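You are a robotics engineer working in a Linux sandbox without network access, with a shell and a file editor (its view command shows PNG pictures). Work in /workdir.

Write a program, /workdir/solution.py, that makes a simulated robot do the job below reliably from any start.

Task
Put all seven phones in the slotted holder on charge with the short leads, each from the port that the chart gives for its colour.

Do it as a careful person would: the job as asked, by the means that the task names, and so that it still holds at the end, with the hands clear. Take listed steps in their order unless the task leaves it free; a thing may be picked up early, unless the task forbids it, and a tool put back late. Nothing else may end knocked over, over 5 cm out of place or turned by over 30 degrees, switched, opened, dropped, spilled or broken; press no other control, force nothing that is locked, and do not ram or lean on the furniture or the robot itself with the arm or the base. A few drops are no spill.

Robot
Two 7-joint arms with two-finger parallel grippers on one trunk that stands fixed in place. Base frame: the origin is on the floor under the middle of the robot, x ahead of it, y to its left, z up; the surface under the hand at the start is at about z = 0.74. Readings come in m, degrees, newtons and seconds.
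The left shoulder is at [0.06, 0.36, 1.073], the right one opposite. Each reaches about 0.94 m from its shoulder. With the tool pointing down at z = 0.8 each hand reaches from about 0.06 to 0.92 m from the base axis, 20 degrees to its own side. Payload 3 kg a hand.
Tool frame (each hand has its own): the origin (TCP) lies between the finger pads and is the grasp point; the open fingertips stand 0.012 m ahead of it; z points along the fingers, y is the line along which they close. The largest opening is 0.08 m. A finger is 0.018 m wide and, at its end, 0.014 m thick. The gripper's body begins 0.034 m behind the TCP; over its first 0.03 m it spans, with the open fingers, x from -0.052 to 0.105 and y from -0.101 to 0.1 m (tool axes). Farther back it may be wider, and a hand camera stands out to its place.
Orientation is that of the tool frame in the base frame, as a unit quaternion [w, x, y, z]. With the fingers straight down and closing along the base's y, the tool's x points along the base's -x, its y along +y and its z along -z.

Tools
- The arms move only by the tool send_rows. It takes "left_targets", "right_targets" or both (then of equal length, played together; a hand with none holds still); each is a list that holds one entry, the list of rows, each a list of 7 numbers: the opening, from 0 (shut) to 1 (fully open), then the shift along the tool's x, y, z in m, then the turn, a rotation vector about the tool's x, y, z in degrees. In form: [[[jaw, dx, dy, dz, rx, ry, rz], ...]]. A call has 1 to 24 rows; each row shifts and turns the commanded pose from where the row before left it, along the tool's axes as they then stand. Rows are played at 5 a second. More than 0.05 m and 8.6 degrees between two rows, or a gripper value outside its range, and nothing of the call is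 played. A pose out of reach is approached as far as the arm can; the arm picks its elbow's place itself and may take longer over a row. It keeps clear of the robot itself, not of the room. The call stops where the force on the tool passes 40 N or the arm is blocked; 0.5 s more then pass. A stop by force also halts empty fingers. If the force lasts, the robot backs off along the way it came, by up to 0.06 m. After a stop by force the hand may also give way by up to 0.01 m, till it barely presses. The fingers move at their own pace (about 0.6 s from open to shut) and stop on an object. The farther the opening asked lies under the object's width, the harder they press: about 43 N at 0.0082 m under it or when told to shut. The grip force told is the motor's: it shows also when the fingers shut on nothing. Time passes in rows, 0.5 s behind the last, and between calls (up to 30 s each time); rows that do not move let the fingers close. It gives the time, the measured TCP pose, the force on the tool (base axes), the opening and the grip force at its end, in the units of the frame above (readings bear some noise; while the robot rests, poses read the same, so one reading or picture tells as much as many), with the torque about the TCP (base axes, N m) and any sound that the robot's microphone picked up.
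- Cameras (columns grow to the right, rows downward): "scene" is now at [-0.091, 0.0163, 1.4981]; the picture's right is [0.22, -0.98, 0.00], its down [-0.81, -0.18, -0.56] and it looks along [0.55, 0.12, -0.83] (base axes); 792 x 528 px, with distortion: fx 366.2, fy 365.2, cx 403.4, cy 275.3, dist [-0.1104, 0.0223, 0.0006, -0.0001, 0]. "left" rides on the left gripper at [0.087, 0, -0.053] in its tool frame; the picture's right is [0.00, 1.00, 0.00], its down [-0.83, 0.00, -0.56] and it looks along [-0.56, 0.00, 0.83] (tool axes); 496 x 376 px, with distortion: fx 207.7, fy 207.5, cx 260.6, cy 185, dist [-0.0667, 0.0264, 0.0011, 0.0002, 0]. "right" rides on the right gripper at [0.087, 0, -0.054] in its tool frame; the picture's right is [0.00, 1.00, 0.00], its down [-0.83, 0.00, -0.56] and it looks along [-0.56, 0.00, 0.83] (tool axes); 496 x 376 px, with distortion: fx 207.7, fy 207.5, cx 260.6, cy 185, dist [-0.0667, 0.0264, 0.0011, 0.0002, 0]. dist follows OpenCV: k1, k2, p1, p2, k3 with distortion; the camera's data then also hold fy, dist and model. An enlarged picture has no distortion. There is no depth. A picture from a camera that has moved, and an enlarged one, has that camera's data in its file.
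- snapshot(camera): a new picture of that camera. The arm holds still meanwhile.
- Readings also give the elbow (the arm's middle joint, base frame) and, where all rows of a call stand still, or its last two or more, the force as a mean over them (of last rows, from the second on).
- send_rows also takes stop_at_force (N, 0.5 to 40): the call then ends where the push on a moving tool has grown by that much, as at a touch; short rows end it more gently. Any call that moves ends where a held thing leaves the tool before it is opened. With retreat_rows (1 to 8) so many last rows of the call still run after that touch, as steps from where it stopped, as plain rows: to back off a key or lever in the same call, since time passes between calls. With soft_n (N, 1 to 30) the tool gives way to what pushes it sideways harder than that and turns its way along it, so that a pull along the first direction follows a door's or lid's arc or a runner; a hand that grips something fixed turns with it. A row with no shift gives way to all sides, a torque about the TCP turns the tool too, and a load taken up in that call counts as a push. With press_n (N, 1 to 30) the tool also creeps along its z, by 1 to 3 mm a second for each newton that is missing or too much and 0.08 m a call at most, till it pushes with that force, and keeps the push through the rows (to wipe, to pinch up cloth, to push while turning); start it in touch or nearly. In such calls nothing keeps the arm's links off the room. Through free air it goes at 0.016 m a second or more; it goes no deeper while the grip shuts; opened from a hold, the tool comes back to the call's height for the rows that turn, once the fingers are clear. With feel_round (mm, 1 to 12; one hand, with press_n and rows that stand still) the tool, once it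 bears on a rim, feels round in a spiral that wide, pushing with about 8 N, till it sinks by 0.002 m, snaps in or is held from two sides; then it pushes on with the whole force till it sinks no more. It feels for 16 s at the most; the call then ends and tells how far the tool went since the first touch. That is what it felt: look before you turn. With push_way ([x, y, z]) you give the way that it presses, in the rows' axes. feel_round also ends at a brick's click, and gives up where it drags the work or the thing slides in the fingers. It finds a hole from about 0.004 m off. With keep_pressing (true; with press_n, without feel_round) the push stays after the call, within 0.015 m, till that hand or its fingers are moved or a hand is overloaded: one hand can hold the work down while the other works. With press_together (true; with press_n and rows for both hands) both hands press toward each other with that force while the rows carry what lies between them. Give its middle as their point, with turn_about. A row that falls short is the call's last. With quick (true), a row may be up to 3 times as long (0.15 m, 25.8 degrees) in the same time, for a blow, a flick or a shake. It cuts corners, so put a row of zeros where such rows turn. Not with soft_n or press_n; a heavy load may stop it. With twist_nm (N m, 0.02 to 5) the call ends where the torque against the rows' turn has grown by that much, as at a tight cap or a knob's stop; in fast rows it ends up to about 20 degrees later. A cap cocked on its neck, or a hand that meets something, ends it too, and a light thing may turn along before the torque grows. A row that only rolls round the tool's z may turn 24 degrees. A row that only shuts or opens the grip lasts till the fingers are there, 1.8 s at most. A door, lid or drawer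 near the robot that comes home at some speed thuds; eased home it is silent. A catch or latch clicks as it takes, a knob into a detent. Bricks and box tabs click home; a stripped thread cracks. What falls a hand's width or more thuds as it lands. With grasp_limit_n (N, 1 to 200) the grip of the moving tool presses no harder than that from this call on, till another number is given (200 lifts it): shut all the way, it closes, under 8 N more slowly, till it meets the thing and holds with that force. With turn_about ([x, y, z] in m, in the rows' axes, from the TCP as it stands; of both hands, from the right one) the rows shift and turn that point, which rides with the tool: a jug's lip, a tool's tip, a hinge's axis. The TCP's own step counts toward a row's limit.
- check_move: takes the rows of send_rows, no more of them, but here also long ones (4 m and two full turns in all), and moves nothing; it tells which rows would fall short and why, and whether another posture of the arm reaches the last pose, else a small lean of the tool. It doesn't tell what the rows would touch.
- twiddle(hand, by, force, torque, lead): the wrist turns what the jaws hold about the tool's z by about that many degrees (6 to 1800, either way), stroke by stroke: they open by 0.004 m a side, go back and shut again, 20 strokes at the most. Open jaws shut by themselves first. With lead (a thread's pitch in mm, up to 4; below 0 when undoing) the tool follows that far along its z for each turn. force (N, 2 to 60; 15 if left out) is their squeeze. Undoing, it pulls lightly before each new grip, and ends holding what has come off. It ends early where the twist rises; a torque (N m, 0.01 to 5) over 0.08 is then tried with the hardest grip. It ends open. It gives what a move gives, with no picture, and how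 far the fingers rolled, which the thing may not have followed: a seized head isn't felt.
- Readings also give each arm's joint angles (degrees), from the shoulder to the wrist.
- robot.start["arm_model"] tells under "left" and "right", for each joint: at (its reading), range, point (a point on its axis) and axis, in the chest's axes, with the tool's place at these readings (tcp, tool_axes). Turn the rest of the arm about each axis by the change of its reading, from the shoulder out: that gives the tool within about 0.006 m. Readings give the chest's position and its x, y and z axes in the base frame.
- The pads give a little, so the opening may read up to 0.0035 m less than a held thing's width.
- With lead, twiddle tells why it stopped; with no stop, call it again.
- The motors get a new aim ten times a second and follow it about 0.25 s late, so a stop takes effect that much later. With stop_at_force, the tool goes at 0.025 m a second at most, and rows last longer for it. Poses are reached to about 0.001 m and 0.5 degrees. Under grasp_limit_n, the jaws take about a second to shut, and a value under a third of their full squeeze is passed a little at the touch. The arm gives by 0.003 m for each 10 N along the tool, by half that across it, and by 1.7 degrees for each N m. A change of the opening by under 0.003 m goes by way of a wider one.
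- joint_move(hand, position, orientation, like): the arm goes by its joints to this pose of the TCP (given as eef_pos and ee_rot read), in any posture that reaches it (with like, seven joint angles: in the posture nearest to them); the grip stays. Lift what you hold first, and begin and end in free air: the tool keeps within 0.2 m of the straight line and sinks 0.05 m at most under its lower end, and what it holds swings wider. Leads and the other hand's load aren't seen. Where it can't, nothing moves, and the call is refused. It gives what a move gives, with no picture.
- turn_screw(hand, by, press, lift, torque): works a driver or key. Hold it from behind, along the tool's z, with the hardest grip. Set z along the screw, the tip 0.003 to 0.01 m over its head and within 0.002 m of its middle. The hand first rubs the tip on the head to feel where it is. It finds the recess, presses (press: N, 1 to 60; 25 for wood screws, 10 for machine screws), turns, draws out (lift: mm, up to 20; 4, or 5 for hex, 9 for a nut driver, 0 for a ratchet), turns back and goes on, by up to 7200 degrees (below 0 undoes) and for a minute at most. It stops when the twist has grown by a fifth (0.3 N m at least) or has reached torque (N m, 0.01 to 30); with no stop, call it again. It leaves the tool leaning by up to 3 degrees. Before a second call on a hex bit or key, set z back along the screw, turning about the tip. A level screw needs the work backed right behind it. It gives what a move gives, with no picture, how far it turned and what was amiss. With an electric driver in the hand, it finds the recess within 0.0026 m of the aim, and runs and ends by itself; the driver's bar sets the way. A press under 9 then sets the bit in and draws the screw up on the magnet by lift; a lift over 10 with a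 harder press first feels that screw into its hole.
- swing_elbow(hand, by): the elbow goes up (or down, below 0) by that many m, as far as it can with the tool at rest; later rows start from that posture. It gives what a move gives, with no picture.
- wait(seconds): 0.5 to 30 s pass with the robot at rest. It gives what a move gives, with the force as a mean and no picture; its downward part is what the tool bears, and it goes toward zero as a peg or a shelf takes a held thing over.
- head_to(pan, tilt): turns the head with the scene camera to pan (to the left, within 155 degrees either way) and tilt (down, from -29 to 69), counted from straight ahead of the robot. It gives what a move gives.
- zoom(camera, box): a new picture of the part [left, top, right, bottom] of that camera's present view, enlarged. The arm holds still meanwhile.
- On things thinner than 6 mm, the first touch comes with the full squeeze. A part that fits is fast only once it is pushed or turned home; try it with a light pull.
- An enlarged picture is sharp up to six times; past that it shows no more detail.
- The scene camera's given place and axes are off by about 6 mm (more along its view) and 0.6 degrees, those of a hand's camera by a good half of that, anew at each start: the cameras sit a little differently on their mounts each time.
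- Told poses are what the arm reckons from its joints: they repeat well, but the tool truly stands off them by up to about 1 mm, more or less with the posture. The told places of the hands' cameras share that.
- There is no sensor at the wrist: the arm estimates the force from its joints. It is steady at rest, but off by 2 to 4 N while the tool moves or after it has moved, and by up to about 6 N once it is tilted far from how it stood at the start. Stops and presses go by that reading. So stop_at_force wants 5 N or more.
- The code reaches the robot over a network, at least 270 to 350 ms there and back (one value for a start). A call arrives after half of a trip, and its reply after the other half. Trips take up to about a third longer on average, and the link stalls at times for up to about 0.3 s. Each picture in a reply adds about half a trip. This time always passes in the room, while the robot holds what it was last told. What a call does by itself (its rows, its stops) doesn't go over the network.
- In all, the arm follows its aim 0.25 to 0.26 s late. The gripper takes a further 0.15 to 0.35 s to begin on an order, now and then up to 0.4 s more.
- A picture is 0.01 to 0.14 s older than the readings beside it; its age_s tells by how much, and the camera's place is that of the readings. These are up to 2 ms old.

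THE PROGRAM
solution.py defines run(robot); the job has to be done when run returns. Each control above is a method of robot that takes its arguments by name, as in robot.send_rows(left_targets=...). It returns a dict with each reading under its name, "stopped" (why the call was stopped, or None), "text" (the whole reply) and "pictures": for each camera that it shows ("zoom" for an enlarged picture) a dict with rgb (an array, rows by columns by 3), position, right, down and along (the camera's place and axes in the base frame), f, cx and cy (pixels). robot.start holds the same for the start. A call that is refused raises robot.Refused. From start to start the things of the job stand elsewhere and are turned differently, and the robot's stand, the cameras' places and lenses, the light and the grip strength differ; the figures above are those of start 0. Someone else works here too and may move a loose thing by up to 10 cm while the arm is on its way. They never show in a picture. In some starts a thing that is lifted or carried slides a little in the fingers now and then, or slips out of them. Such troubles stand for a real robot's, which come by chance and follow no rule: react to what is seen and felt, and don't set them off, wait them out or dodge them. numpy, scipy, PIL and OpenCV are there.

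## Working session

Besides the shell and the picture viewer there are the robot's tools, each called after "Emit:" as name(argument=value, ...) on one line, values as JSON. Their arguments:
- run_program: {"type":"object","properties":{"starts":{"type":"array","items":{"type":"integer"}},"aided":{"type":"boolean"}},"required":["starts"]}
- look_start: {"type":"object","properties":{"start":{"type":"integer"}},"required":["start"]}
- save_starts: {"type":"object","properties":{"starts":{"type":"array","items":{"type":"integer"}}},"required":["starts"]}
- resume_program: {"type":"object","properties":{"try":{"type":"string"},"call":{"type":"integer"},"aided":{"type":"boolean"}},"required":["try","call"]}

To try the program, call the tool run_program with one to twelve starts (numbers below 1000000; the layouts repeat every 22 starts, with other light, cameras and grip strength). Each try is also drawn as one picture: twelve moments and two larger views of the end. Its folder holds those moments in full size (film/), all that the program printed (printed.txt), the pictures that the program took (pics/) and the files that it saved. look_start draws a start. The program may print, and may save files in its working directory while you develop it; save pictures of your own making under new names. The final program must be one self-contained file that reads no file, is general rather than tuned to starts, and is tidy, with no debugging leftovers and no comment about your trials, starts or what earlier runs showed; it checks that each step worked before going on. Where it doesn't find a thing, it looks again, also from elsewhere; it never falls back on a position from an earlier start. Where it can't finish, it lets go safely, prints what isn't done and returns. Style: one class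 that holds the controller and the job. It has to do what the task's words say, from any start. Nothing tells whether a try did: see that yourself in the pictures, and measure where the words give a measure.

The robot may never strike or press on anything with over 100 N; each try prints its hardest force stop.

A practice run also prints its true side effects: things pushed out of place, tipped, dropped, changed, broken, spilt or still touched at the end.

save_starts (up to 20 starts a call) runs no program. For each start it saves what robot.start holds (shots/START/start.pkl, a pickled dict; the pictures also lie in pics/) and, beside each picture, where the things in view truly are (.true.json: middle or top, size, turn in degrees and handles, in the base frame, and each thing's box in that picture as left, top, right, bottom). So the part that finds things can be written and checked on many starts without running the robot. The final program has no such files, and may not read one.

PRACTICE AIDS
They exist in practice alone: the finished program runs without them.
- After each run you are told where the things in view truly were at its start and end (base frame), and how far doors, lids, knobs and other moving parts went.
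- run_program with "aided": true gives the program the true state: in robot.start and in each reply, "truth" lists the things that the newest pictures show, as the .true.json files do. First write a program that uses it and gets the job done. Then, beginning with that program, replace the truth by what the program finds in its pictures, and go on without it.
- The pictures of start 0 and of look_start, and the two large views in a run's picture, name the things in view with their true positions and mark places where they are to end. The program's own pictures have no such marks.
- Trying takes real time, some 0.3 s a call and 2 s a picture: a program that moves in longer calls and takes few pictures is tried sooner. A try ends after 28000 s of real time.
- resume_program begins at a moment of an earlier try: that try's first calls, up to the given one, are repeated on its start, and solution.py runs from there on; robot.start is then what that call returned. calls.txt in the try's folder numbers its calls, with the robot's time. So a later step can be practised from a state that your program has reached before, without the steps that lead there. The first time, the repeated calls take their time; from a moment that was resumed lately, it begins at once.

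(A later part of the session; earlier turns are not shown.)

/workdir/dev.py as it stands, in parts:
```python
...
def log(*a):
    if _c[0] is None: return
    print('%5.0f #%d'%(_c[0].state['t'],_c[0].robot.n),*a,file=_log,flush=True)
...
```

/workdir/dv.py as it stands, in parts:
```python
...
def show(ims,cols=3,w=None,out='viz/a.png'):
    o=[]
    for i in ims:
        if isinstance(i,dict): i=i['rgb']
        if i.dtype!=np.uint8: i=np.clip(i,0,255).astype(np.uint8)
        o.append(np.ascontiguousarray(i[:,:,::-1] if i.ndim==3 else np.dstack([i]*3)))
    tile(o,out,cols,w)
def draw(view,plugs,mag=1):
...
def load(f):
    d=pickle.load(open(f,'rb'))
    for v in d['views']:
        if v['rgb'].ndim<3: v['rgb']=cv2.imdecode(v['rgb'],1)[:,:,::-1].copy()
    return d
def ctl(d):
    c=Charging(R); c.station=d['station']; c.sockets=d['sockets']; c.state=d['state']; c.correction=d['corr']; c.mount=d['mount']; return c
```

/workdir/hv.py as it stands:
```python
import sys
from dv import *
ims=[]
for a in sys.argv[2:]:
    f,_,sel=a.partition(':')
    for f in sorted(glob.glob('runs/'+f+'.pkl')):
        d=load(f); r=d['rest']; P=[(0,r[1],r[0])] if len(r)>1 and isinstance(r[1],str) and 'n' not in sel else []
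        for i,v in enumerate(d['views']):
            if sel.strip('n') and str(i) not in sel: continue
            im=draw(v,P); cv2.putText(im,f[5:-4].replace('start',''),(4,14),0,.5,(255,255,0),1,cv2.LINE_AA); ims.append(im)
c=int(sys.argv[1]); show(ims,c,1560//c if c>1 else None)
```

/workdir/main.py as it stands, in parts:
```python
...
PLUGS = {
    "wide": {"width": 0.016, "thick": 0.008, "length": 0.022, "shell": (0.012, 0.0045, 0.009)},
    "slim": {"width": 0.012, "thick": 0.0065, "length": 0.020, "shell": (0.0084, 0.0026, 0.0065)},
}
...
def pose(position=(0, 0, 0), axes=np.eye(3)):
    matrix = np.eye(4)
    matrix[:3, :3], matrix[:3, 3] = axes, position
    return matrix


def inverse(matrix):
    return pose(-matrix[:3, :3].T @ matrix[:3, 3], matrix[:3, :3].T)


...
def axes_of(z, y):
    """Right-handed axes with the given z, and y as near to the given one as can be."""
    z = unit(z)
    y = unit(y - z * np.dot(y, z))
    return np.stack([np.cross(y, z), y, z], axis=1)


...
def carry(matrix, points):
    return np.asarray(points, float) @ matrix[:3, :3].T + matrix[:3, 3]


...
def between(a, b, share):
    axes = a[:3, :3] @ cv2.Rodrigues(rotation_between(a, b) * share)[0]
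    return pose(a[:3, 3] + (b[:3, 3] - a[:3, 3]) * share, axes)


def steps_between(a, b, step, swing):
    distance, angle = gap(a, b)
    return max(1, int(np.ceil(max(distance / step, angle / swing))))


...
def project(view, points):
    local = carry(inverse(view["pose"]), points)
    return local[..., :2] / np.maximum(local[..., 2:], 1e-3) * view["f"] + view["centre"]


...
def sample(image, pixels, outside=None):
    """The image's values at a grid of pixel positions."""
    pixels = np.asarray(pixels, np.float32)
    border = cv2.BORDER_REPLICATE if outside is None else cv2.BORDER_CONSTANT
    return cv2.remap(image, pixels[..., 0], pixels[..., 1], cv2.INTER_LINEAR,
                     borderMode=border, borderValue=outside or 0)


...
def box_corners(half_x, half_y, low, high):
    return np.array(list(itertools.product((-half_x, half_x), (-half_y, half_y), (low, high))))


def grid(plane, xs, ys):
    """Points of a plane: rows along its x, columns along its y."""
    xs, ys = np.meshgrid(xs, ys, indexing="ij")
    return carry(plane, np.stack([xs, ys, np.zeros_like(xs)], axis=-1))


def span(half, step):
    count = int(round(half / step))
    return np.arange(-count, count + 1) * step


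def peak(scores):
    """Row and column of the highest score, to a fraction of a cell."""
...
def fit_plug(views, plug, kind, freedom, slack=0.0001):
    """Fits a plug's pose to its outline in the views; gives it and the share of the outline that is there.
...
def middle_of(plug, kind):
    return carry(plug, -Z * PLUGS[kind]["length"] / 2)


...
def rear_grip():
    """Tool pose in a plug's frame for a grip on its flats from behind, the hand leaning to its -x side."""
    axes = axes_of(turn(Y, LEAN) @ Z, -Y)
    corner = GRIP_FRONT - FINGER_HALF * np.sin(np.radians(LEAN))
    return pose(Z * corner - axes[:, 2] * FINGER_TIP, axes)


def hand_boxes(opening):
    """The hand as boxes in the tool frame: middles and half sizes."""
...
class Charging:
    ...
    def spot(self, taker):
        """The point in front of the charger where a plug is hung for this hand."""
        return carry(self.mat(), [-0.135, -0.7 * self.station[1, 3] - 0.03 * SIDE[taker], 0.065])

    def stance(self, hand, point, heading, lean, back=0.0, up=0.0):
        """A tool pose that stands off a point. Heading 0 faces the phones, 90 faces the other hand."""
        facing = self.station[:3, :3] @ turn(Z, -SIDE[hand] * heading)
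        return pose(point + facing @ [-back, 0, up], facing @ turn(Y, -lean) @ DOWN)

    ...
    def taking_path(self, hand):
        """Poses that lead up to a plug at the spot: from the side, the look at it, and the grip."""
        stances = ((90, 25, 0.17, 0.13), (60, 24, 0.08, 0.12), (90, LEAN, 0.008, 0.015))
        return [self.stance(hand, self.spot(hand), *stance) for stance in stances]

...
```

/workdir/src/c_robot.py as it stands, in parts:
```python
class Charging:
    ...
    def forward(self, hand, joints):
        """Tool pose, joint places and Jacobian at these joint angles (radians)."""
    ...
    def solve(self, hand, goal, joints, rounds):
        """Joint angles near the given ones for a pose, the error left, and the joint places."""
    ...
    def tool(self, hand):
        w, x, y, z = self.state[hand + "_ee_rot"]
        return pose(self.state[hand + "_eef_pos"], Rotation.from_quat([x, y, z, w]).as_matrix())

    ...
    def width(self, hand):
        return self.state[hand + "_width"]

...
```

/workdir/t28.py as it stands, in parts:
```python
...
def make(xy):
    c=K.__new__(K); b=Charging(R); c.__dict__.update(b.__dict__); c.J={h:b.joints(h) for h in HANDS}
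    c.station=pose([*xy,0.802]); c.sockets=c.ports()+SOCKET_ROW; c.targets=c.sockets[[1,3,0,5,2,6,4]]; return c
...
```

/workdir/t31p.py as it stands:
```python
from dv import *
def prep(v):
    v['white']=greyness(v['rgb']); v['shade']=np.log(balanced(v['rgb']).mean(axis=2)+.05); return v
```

View /workdir/viz/a.png

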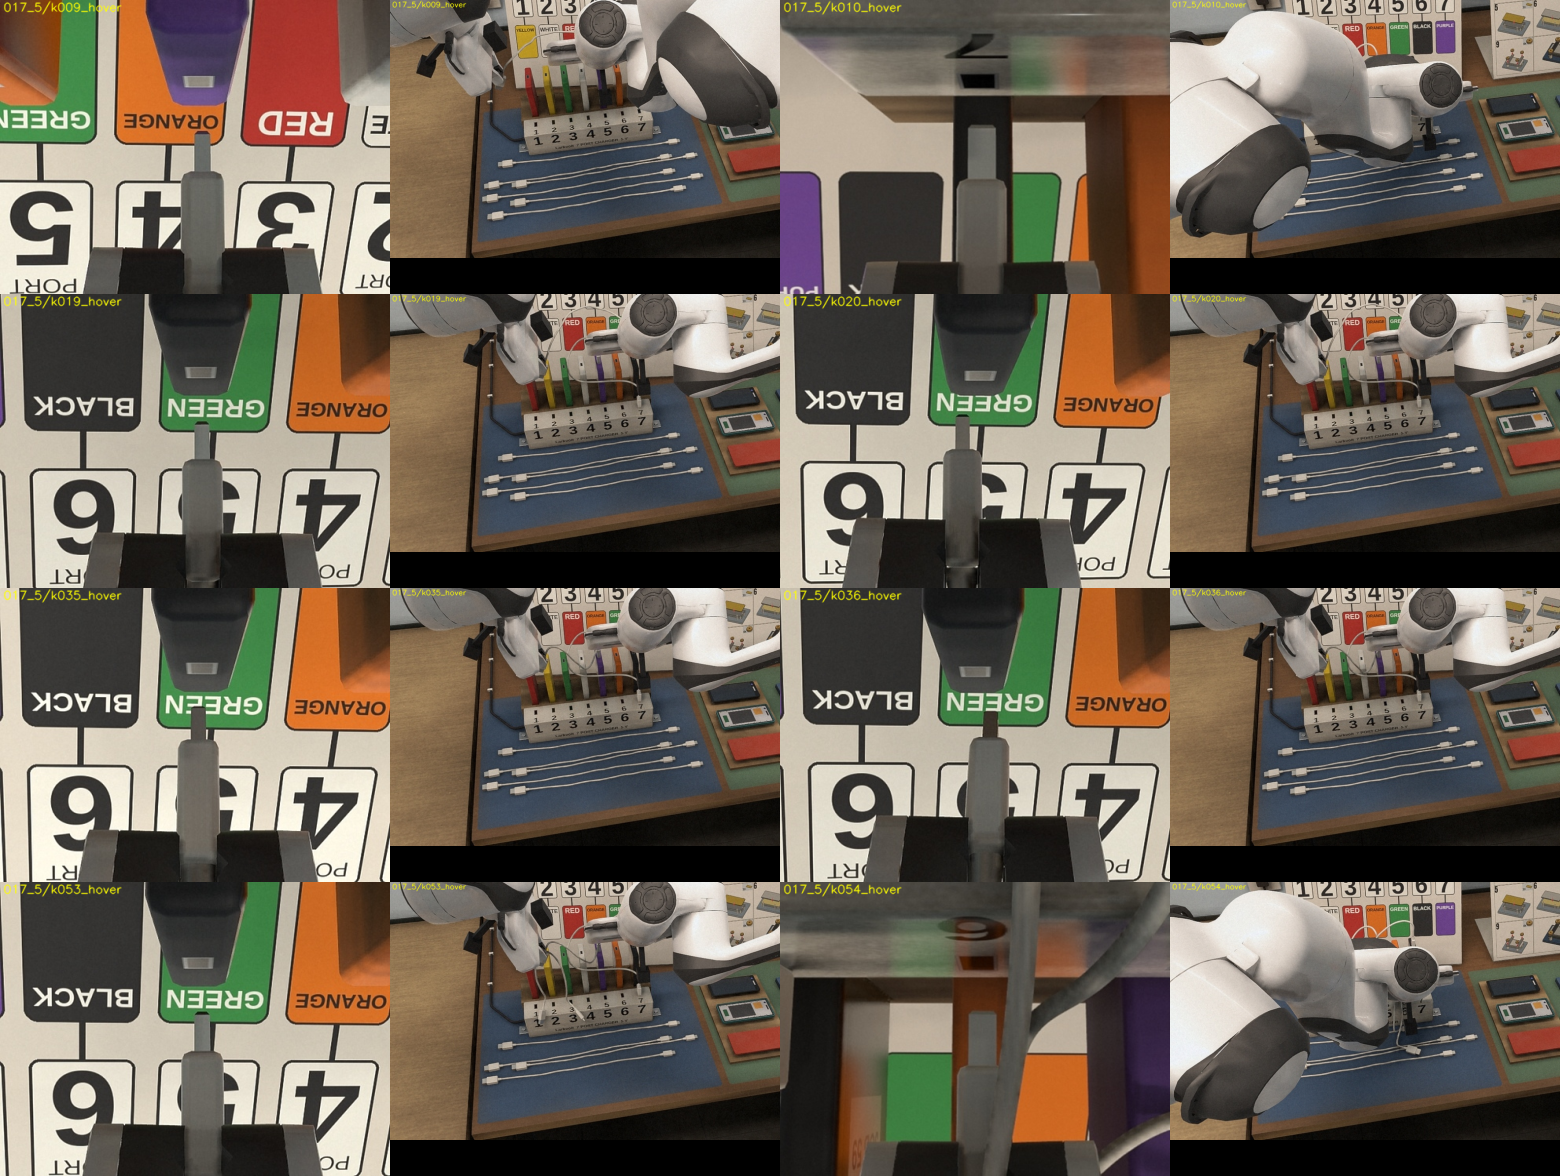

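```bash
cd /workdir && cat > t42.py <<'EOF'
from t31p import *
import re,sys
ims=[]
for run in sys.argv[1:]:
  L=open('runs/%s/log.txt'%run).read().split('\n'); T=[(L[i-1],l) for i,l in enumerate(L) if ' touch ' in l]
  for f,(t,l) in zip(sorted(glob.glob('runs/%s/k*hover.pkl'%run)),T):
    d=load(f); c=ctl(d); hand,kind=l.split()[3:5]; v=prep(d['views'][0])
    m,h=hand_boxes(c.width(hand)); v['covers']=[carry(c.tool(hand),a+box_corners(*b[:2],-b[2],b[2])) for a,b in zip(m[5:],h[5:]+.001)]
    g=c.tool(hand)@inverse(rear_grip())
    p,s=fit_plug([v],g,kind,(.01,.002,.006,1,6,1),.0005)
    m=re.search(r'truth \[(.*)\] yaw (\S+) tilt (\S+)',t)
    print(f[5:-10],hand,kind,'%.2f'%s,((middle_of(p,kind)-middle_of(g,kind))*1000).round(1),'tilt %.0f'%np.degrees(p[0,2]),'| true',m[1],m[3])
    u=project(v,g[:3,3]).astype(int); ims.append(cv2.resize(draw(v,[(s,kind,p)])[u[1]-90:u[1]+150,u[0]-80:u[0]+80],None,fx=1.6,fy=1.6))
show([i for i in ims if i.shape==ims[0].shape],6)
EOF
python3 t42.py 016_start13 017_start0 017_start2 017_start5
```

```text
016_start13/k014 right slim 0.82 [-1.  -0.7 -0.1] tilt 0 | true  0.5 -0.5 -0.9 1
016_start13/k015 left wide 0.74 [-3.   0.6 -0.7] tilt -0 | true -2.2  0.6 -2.6 2
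016_start13/k034 right slim 0.73 [-0.6 -0.6 -0. ] tilt 0 | true  0.9  0.1 -0.7 1
016_start13/k035 left wide 0.89 [-1.7  0.1  0.7] tilt -1 | true -0.6 -0.6 -1.  2
017_start0/k012 right slim 0.75 [-0.6 -0.   1.7] tilt -0 | true -0.5  0.4  0.8 0
017_start0/k013 left wide 0.79 [-1.3  0.   0.3] tilt -0 | true -1.1 -1.  -1.8 0
017_start0/k022 right slim 0.53 [0.8 0.3 0.2] tilt 0 | true 4.4 0.7 0.  1
017_start0/k023 right slim 0.62 [1.  0.6 1. ] tilt -0 | true 5.9 1.4 0.9 9
017_start0/k048 right slim 0.54 [-1.1  0.8  0.5] tilt -0 | true 0.3 1.5 0.4 2
017_start0/k049 left wide 0.95 [-1.4  0.7  0.6] tilt -0 | true -0.9  0.6 -1.4 0
017_start2/k012 right slim 0.59 [-1.2 -0.2  0.2] tilt 0 | true  0.8 -0.5  0.8 0
017_start2/k013 left wide 0.69 [-1.1 -0.  -0.9] tilt -0 | true  2.1 -0.  -2.2 1
017_start5/k009 right slim 0.85 [-0.7  0.2  0.3] tilt 0 | true -2.  -0.5  0.6 0
017_start5/k010 left wide 0.73 [-1.7  0.8 -0.6] tilt 0 | true  2.1  0.4 -1.3 0
017_start5/k019 right slim 0.56 [-0.2 -0.3  1.2] tilt -0 | true  4.8 -0.4  0.8 1
017_start5/k020 right slim 0.49 [0.4 0.6 1. ] tilt -0 | true  5.4 -0.1  1.3 8
017_start5/k035 right slim 0.64 [-0.8  0.1 -0.8] tilt 0 | true -0.2 -0.7 -1.7 18
017_start5/k036 right slim 0.61 [-0.3  1.  -0.6] tilt -1 | true  0.8 -0.   0.  31
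017_start5/k053 right slim 0.61 [-0.7  0.6  1.4] tilt -0 | true -0.6 -0.3  0.3 1
017_start5/k054 left wide 0.81 [0.7 1.3 0.1] tilt 0 | true  1.7  0.2 -1.  1
```

View /workdir/viz/a.png

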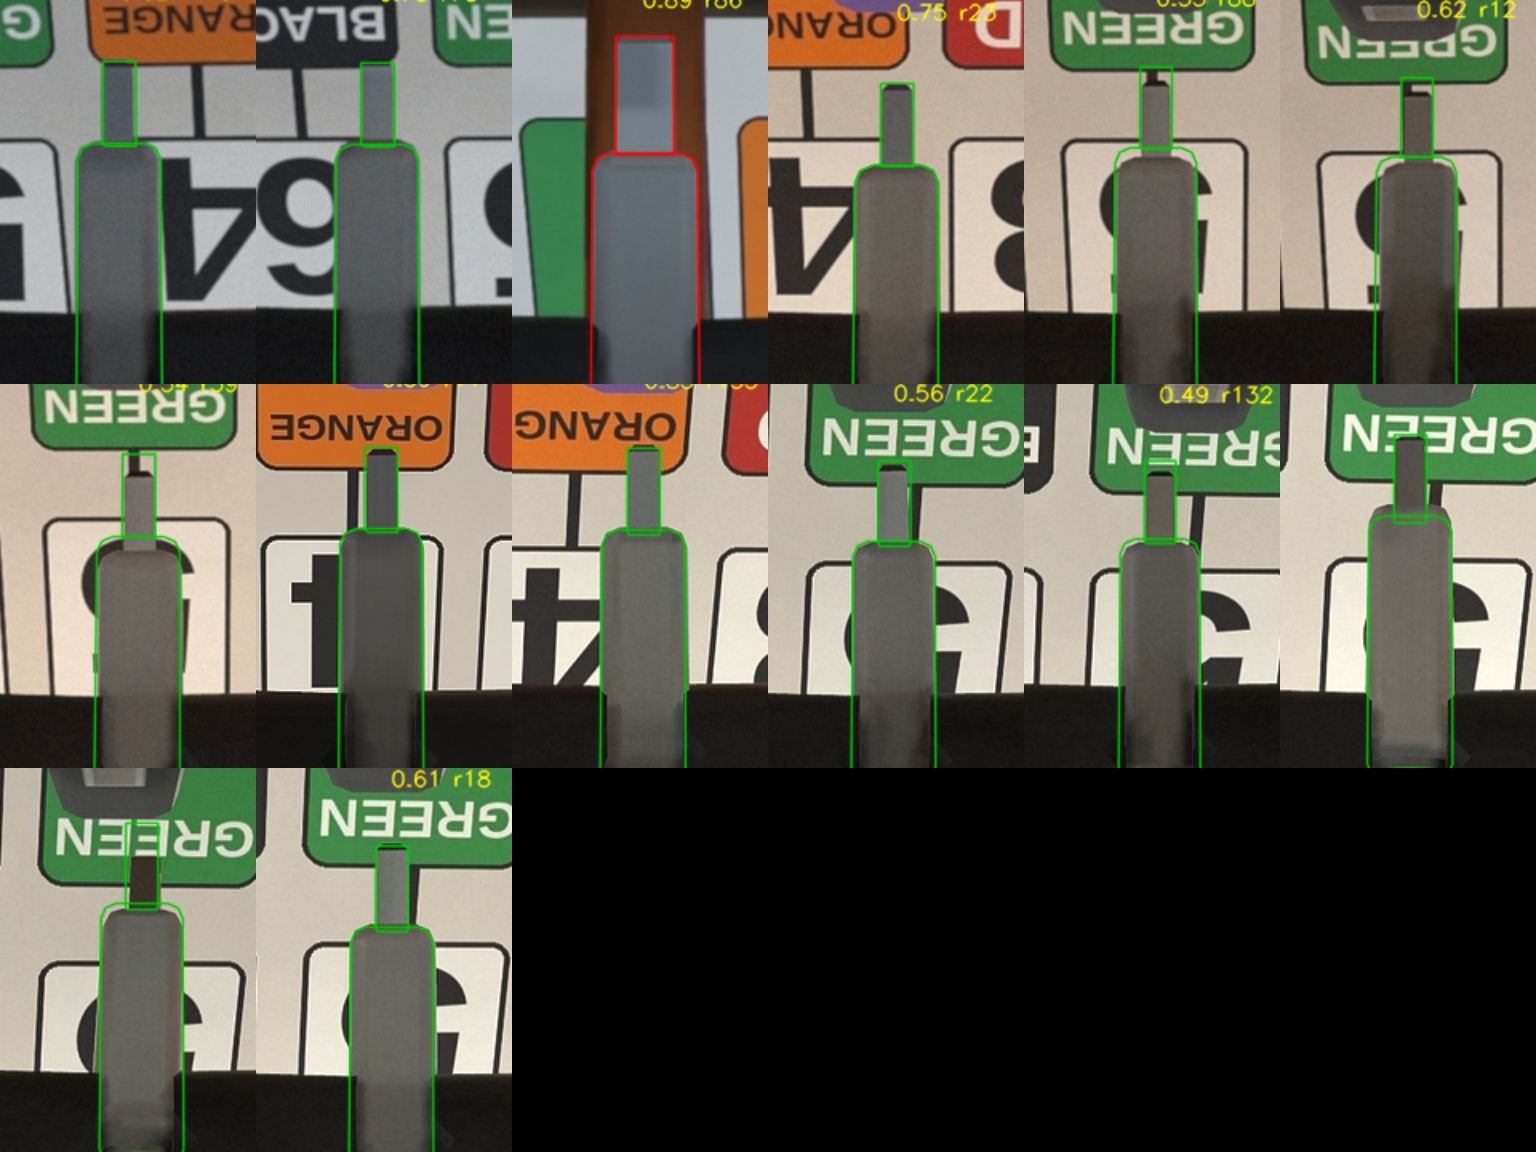

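```bash
cd /workdir && cat > t43.py <<'EOF'
from t31p import *
import re,sys
def distance_off(view, plug, kind, z=-0.0065, half=.003, thick=None, width=None):
    size=PLUGS[kind]; step=0.00004; thick=thick or size['thick']; width=width or size['width']/2-0.0012
    face=plug@pose([-width,0,z],axes_of(X,Y))
    ys=span(0.007,step)
    patch=np.log(sample(view['rgb'].astype(np.float32),project(view,grid(face,span(half,0.0002),ys)))+20)
    e=np.linalg.norm(np.gradient(cv2.GaussianBlur(patch,(0,0),sigmaX=2,sigmaY=.7),axis=1),axis=2)
    e=np.sqrt(e).mean(axis=0)**2
    pairs=np.sqrt(np.outer(e,e)); w=ys[None]-ys[:,None]; mid=(ys[None]+ys[:,None])/2
    pairs*=(abs(w/thick-1)<.13)&(abs(mid)<.002)
    a,b=peak(pairs)
    D=-carry(inverse(face),view['pose'][:3,3])[2]
    return D*(thick/((b-a)*step)-1), ((a+b)/2*step+ys[0]), pairs.max()/np.median(e)
for run in sys.argv[1:]:
  L=open('runs/%s/log.txt'%run).read().split('\n'); T=[(L[i-1],l,L[i+1]) for i,l in enumerate(L) if ' touch ' in l]
  for f,(t,l,n) in zip(sorted(glob.glob('runs/%s/k*hover.pkl'%run)),T):
    d=load(f); c=ctl(d); hand,kind=l.split()[3:5]; v=d['views'][0]
    g=c.tool(hand)@inverse(rear_grip())
    x,y,s=distance_off(v,g,kind); sh=PLUGS[kind]['shell']
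    x2=distance_off(v,g,kind,.003,.0015,sh[1],sh[0]/2)[0]
    m=re.search(r'truth \[(.*)\] yaw (\S+) tilt (\S+)',t)
    print(f[5:-10],hand,kind,'x %.1f y %.1f q %.0f shell %.1f'%(x*1000,-y*1000,s,x2*1000),'| true',m[1],m[3],'|',n[12:45] if 'felt' in n else '')
EOF
python3 t43.py 016_start13 017_start0 017_start2 017_start5
```

```text
016_start13/k014 right slim x -6.2 y -0.7 q 24 shell 3.0 | true  0.5 -0.5 -0.9 1 | 
016_start13/k015 left wide x -5.1 y 0.7 q 73 shell -8.4 | true -2.2  0.6 -2.6 2 |  felt [2.7 0.9 0.9] True it sank 
016_start13/k034 right slim x -4.0 y -0.7 q 29 shell 1.7 | true  0.9  0.1 -0.7 1 |  felt [-0.9  2.  -0.2] True  it s
016_start13/k035 left wide x -11.3 y 0.6 q 102 shell -5.6 | true -0.6 -0.6 -1.  2 |  felt [ 1.3  0.5 -0.1] True it sa
017_start0/k012 right slim x -11.2 y 0.4 q 30 shell 5.8 | true -0.5  0.4  0.8 0 |  felt [-0.3 -0.4 -1. ] True  it s
017_start0/k013 left wide x -3.0 y -0.0 q 115 shell -5.2 | true -1.1 -1.  -1.8 0 |  felt [ 0.3  0.3 -0.2] True it sa
017_start0/k022 right slim x -0.5 y 0.3 q 37 shell 10.2 | true 4.4 0.7 0.  1 |  felt [-4.7  2.   4.2] False 
017_start0/k023 right slim x -2.0 y 0.9 q 28 shell 1.9 | true 5.9 1.4 0.9 9 |  felt [-2.4  1.9  4. ] False 
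017_start0/k048 right slim x -4.1 y 0.9 q 40 shell 6.7 | true 0.3 1.5 0.4 2 |  felt [-0.7  0.1 -1.4] True  it s
017_start0/k049 left wide x -10.7 y 0.3 q 68 shell -4.3 | true -0.9  0.6 -1.4 0 |  felt [ 0.2  0.2 -0.2] True it sa
017_start2/k012 right slim x -3.8 y -0.2 q 118 shell 1.3 | true  0.8 -0.5  0.8 0 | 
017_start2/k013 left wide x 1.4 y -0.1 q 35 shell -4.1 | true  2.1 -0.  -2.2 1 |  felt [-0.1 -0.6  0.5] True it sa
017_start5/k009 right slim x -6.3 y 0.2 q 44 shell -1.5 | true -2.  -0.5  0.6 0 | felt [ 2.9 -0.7 -0.7] True  it sa
017_start5/k010 left wide x -6.6 y 0.7 q 67 shell -2.6 | true  2.1  0.4 -1.3 0 |  felt [-2.9 -0.4  0.5] True it sa
017_start5/k019 right slim x -1.1 y -0.3 q 55 shell 1.1 | true  4.8 -0.4  0.8 1 |  felt [-1.5 -3.4  4.7] False 
017_start5/k020 right slim x 1.4 y 0.6 q 31 shell 12.4 | true  5.4 -0.1  1.3 8 |  felt [-3.2 -1.2  5.2] False 
017_start5/k035 right slim x -4.0 y 0.0 q 46 shell -6.7 | true -0.2 -0.7 -1.7 18 |  felt [-10.1  -0.8   1.4] False 
017_start5/k036 right slim x -2.2 y 1.0 q 33 shell 11.3 | true  0.8 -0.   0.  31 |  felt [-14.8   1.1  -0.6] False 
017_start5/k053 right slim x -6.0 y 0.7 q 54 shell 0.2 | true -0.6 -0.3  0.3 1 |  felt [ 1.  -0.2 -0.6] True  it s
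017_start5/k054 left wide x -11.5 y 1.9 q 14 shell -2.4 | true  1.7  0.2 -1.  1 |  felt [-1.4 -0.6 -0.6] True it sa
```

```bash
cd /workdir && awk '$1>=62 && $1<=99' runs/017_start2/moves.txt | grep -v wait | cut -c1-170; cat > t44.py <<'EOF'
exec(open('t28.py').read().split('for xy in')[0])
c=make((0.5675,0.1148)); h='left'
def run(q,path):
    q=np.radians(q); a=c.forward(h,q)[0]; print(np.degrees(q).round())
    for g in path:
        n=steps_between(a,g,.045,8)*4
        for k in range(n): q=c.solve(h,between(a,g,(k+1)/n),q,8)[0]
        a=g; print('   ',np.degrees(q).round())
P=c.taking_path(h)
run([-2,-12,24,155,51,37,-109],[P[1]])
run([38,-7,10,158,53,8,-64],[c.stance(h,c.spot(h),90,45,.043,.025)])
for hd in (80,90,100): run([-2,-12,24,155,51,37,-109],[c.stance(h,c.spot(h),hd,25,.1,.12),c.stance(h,c.spot(h),90,49,.043,.025),c.stance(h,c.spot(h),90,49,.008,.015)])
EOF
python3 t44.py
```

```text
62 111.6 send_ l n1 p[0.432, -0.046, 0.841] q[22, 23, 24, 131, 100, 23, -143] F[-1.0, 0.2, -0.2] w0.0360  
63 113.5 send_ l n5 p[0.432, 0.114, 0.935] q[13, -7, 18, 152, 50, 32, -101] F[-2.0, 2.0, -1.9] w0.0360  
64 114.8 joint l n0 p[0.432, 0.114, 0.936] q[19, -7, 12, 152, 49, 31, -100] F[-0.7, 1.9, -0.2] w0.0360  
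65 116.5 send_ l n4 p[0.391, 0.014, 0.925] q[26, -1, 26, 153, 40, 6, -48] F[-1.4, 1.5, -1.2] w0.0360  
74 130.8 send_ r n7 p[0.44, -0.097, 1.131] q[-3, -21, 34, 128, 12, 70, -90] F[1.4, 0.7, 0.8] w0.0054  
83 145.4 send_ r n7 p[0.444, -0.088, 1.136] q[1, -18, 31, 126, 10, 70, -112] F[1.1, 0.8, 0.7] w0.0054  
92 161.1 send_ l n4 p[0.409, -0.017, 0.832] q[-63, -41, 116, 142, 142, 45, -136] F[-1.6, 2.0, -0.5] w0.0360  
93 162.8 send_ l n4 p[0.42, -0.051, 0.824] q[-66, -45, 120, 136, 142, 43, -132] F[0.0, 0.5, 0.2] w0.0360  
94 164.4 send_ l n1 p[0.42, -0.051, 0.824] q[-66, -45, 120, 136, 142, 43, -133] F[-0.8, 0.6, -1.0] w0.0071  
95 168.0 send_ l n13 p[0.523, 0.068, 0.98] q[-71, -26, 96, 129, 58, 54, -100] F[-1.8, 0.0, -1.3] w0.0071 r n13 p[0.505, -0.122, 1.016] q[-13, -12, 41, 142, 21, 34, -33] F
96 170.1 send_ r n6 p[0.505, -0.123, 1.016] q[-27, -9, 54, 135, 7, 47, 23] F[0.6, 1.1, 0.8] w0.0054  
97 172.9 joint r n0 p[0.515, -0.123, 1.002] q[26, -6, 3, 142, -17, 29, 42] F[1.7, 0.4, 1.6] w0.0054  
98 175.9 joint r n0 p[0.524, -0.123, 0.988] q[94, -11, -69, 143, -65, 24, 80] F[2.1, 0.9, 2.4] w0.0054  
99 178.5 joint r n0 p[0.534, -0.123, 0.975] q[118, -62, -84, 145, -116, 70, 98] F[3.0, 1.2, 2.1] w0.0054  
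[  -2.  -12.   24.  155.   51.   37. -109.]
    [  6.  -8.  42. 157.  61.  11. -69.]
[ 38.  -7.  10. 158.  53.   8. -64.]
    [  34.   17.   -1.  141.   99.   37. -148.]
[  -2.  -12.   24.  155.   51.   37. -109.]
    [  4.  -8.  33. 154.  59.  25. -96.]
    [   3.   20.   30.  141.   98.   32. -153.]
    [   6.   24.   31.  136.  102.   29. -155.]
[  -2.  -12.   24.  155.   51.   37. -109.]
    [   2.   -5.   30.  150.   52.   30. -102.]
    [   1.   20.   31.  141.   98.   32. -153.]
    [   5.   24.   32.  136.  102.   28. -155.]
[  -2.  -12.   24.  155.   51.   37. -109.]
    [   1.   -1.   29.  146.   45.   35. -108.]
    [  -0.   20.   33.  141.   98.   31. -153.]
    [   3.   25.   34.  136.  101.   28. -155.]
```

```bash
cd /workdir && sed -n 44,48p runs/017_start1/calls.txt | cut -c1-600; grep -n "joint_move\|elbow" runs/017_start1/calls.txt | head -3 | cut -c1-300
```

```text
44 78.0 s joint_move
45 80.3 s joint_move
46 82.7 s send_rows
47 86.5 s wait
48 86.8 s zoom
1:1 1.7 s joint_move
2:2 3.8 s joint_move
5:5 6.9 s joint_move
```

```bash
cd /workdir && python3 hv.py 2 '017_start[025]/k0*end:n' '017_start5/k045*trouble:0n' '017_start0/k0*trouble:0n'; ls runs/017_start5 | grep -v hang | tr '\n' ' '
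```

```text
calls.txt film film.png k001_survey.pkl k002_pick.pkl k009_hover.pkl k010_hover.pkl k011_survey.pkl k012_pick.pkl k019_hover.pkl k020_hover.pkl k021_trouble.pkl k035_hover.pkl k036_hover.pkl k037_trouble.pkl k044_trouble.pkl k045_survey.pkl k046_pick.pkl k053_hover.pkl k054_hover.pkl k055_end.pkl log.txt moves.txt pics printed.txt solution.py 
```

View /workdir/viz/a.png

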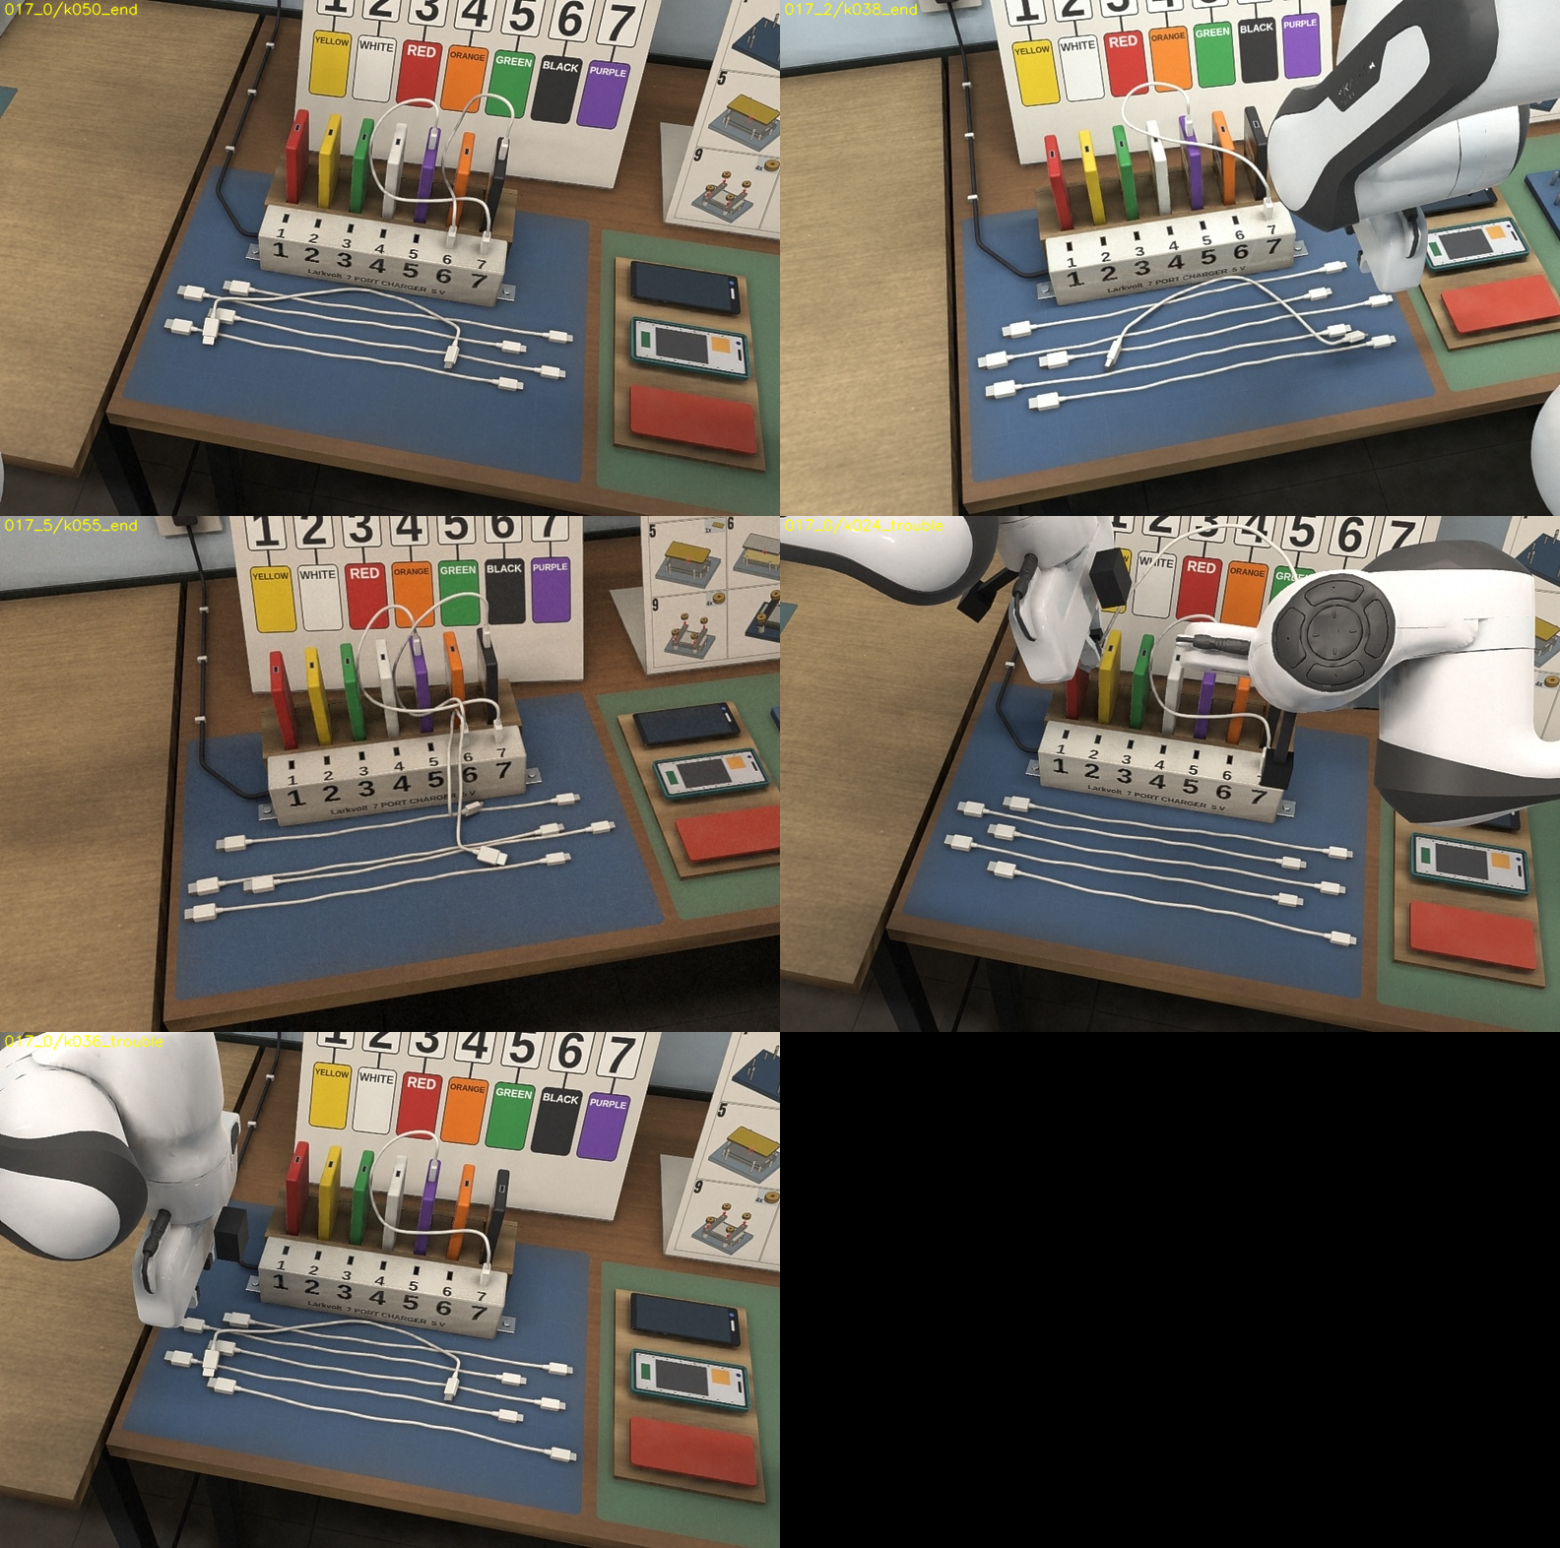

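```bash
cd /workdir && python3 hv.py 3 '017_start5/k021*trouble:0n' '017_start5/k037*trouble:0n' '017_start5/k044*trouble:0n' '017_start5/k038*hang' '017_start5/k034*hang' '017_start2/k021*hang'; awk '$1>=290 && $1<=301' runs/017_start5/moves.txt | cut -c1-200
```

```text
292 541.4 wait  
296 546.5 send_ r n4 p[0.533, -0.149, 0.936] q[-36, 8, 57, 138, 32, 33, -96] F[2.2, -1.7, 1.9] w0.0356  
297 549.6 joint r n0 p[0.45, -0.449, 1.08] q[-1, -27, -11, 144, -5, 62, -9] F[0.9, -0.9, 0.6] w0.0356  
298 550.6 send_ l n1 p[0.534, 0.068, 1.129] q[-5, -1, 36, 111, 1, 70, -59] F[-0.4, 0.5, 1.4] w0.0070  
299 554.6 send_ l n16 p[0.529, 0.137, 0.779] q[-1, 30, 23, 131, -29, 23, -44] F[0.4, 0.9, 1.0] w0.0070  
300 556.0 send_ l n1 p[0.529, 0.137, 0.779] q[-1, 30, 23, 131, -29, 24, -44] F[0.5, 0.9, 0.5] w0.0359  
301 557.5 send_ l n3 p[0.529, 0.138, 0.899] q[-10, 13, 35, 134, -12, 36, -56] F[-0.2, 1.8, 0.6] w0.0359  
```

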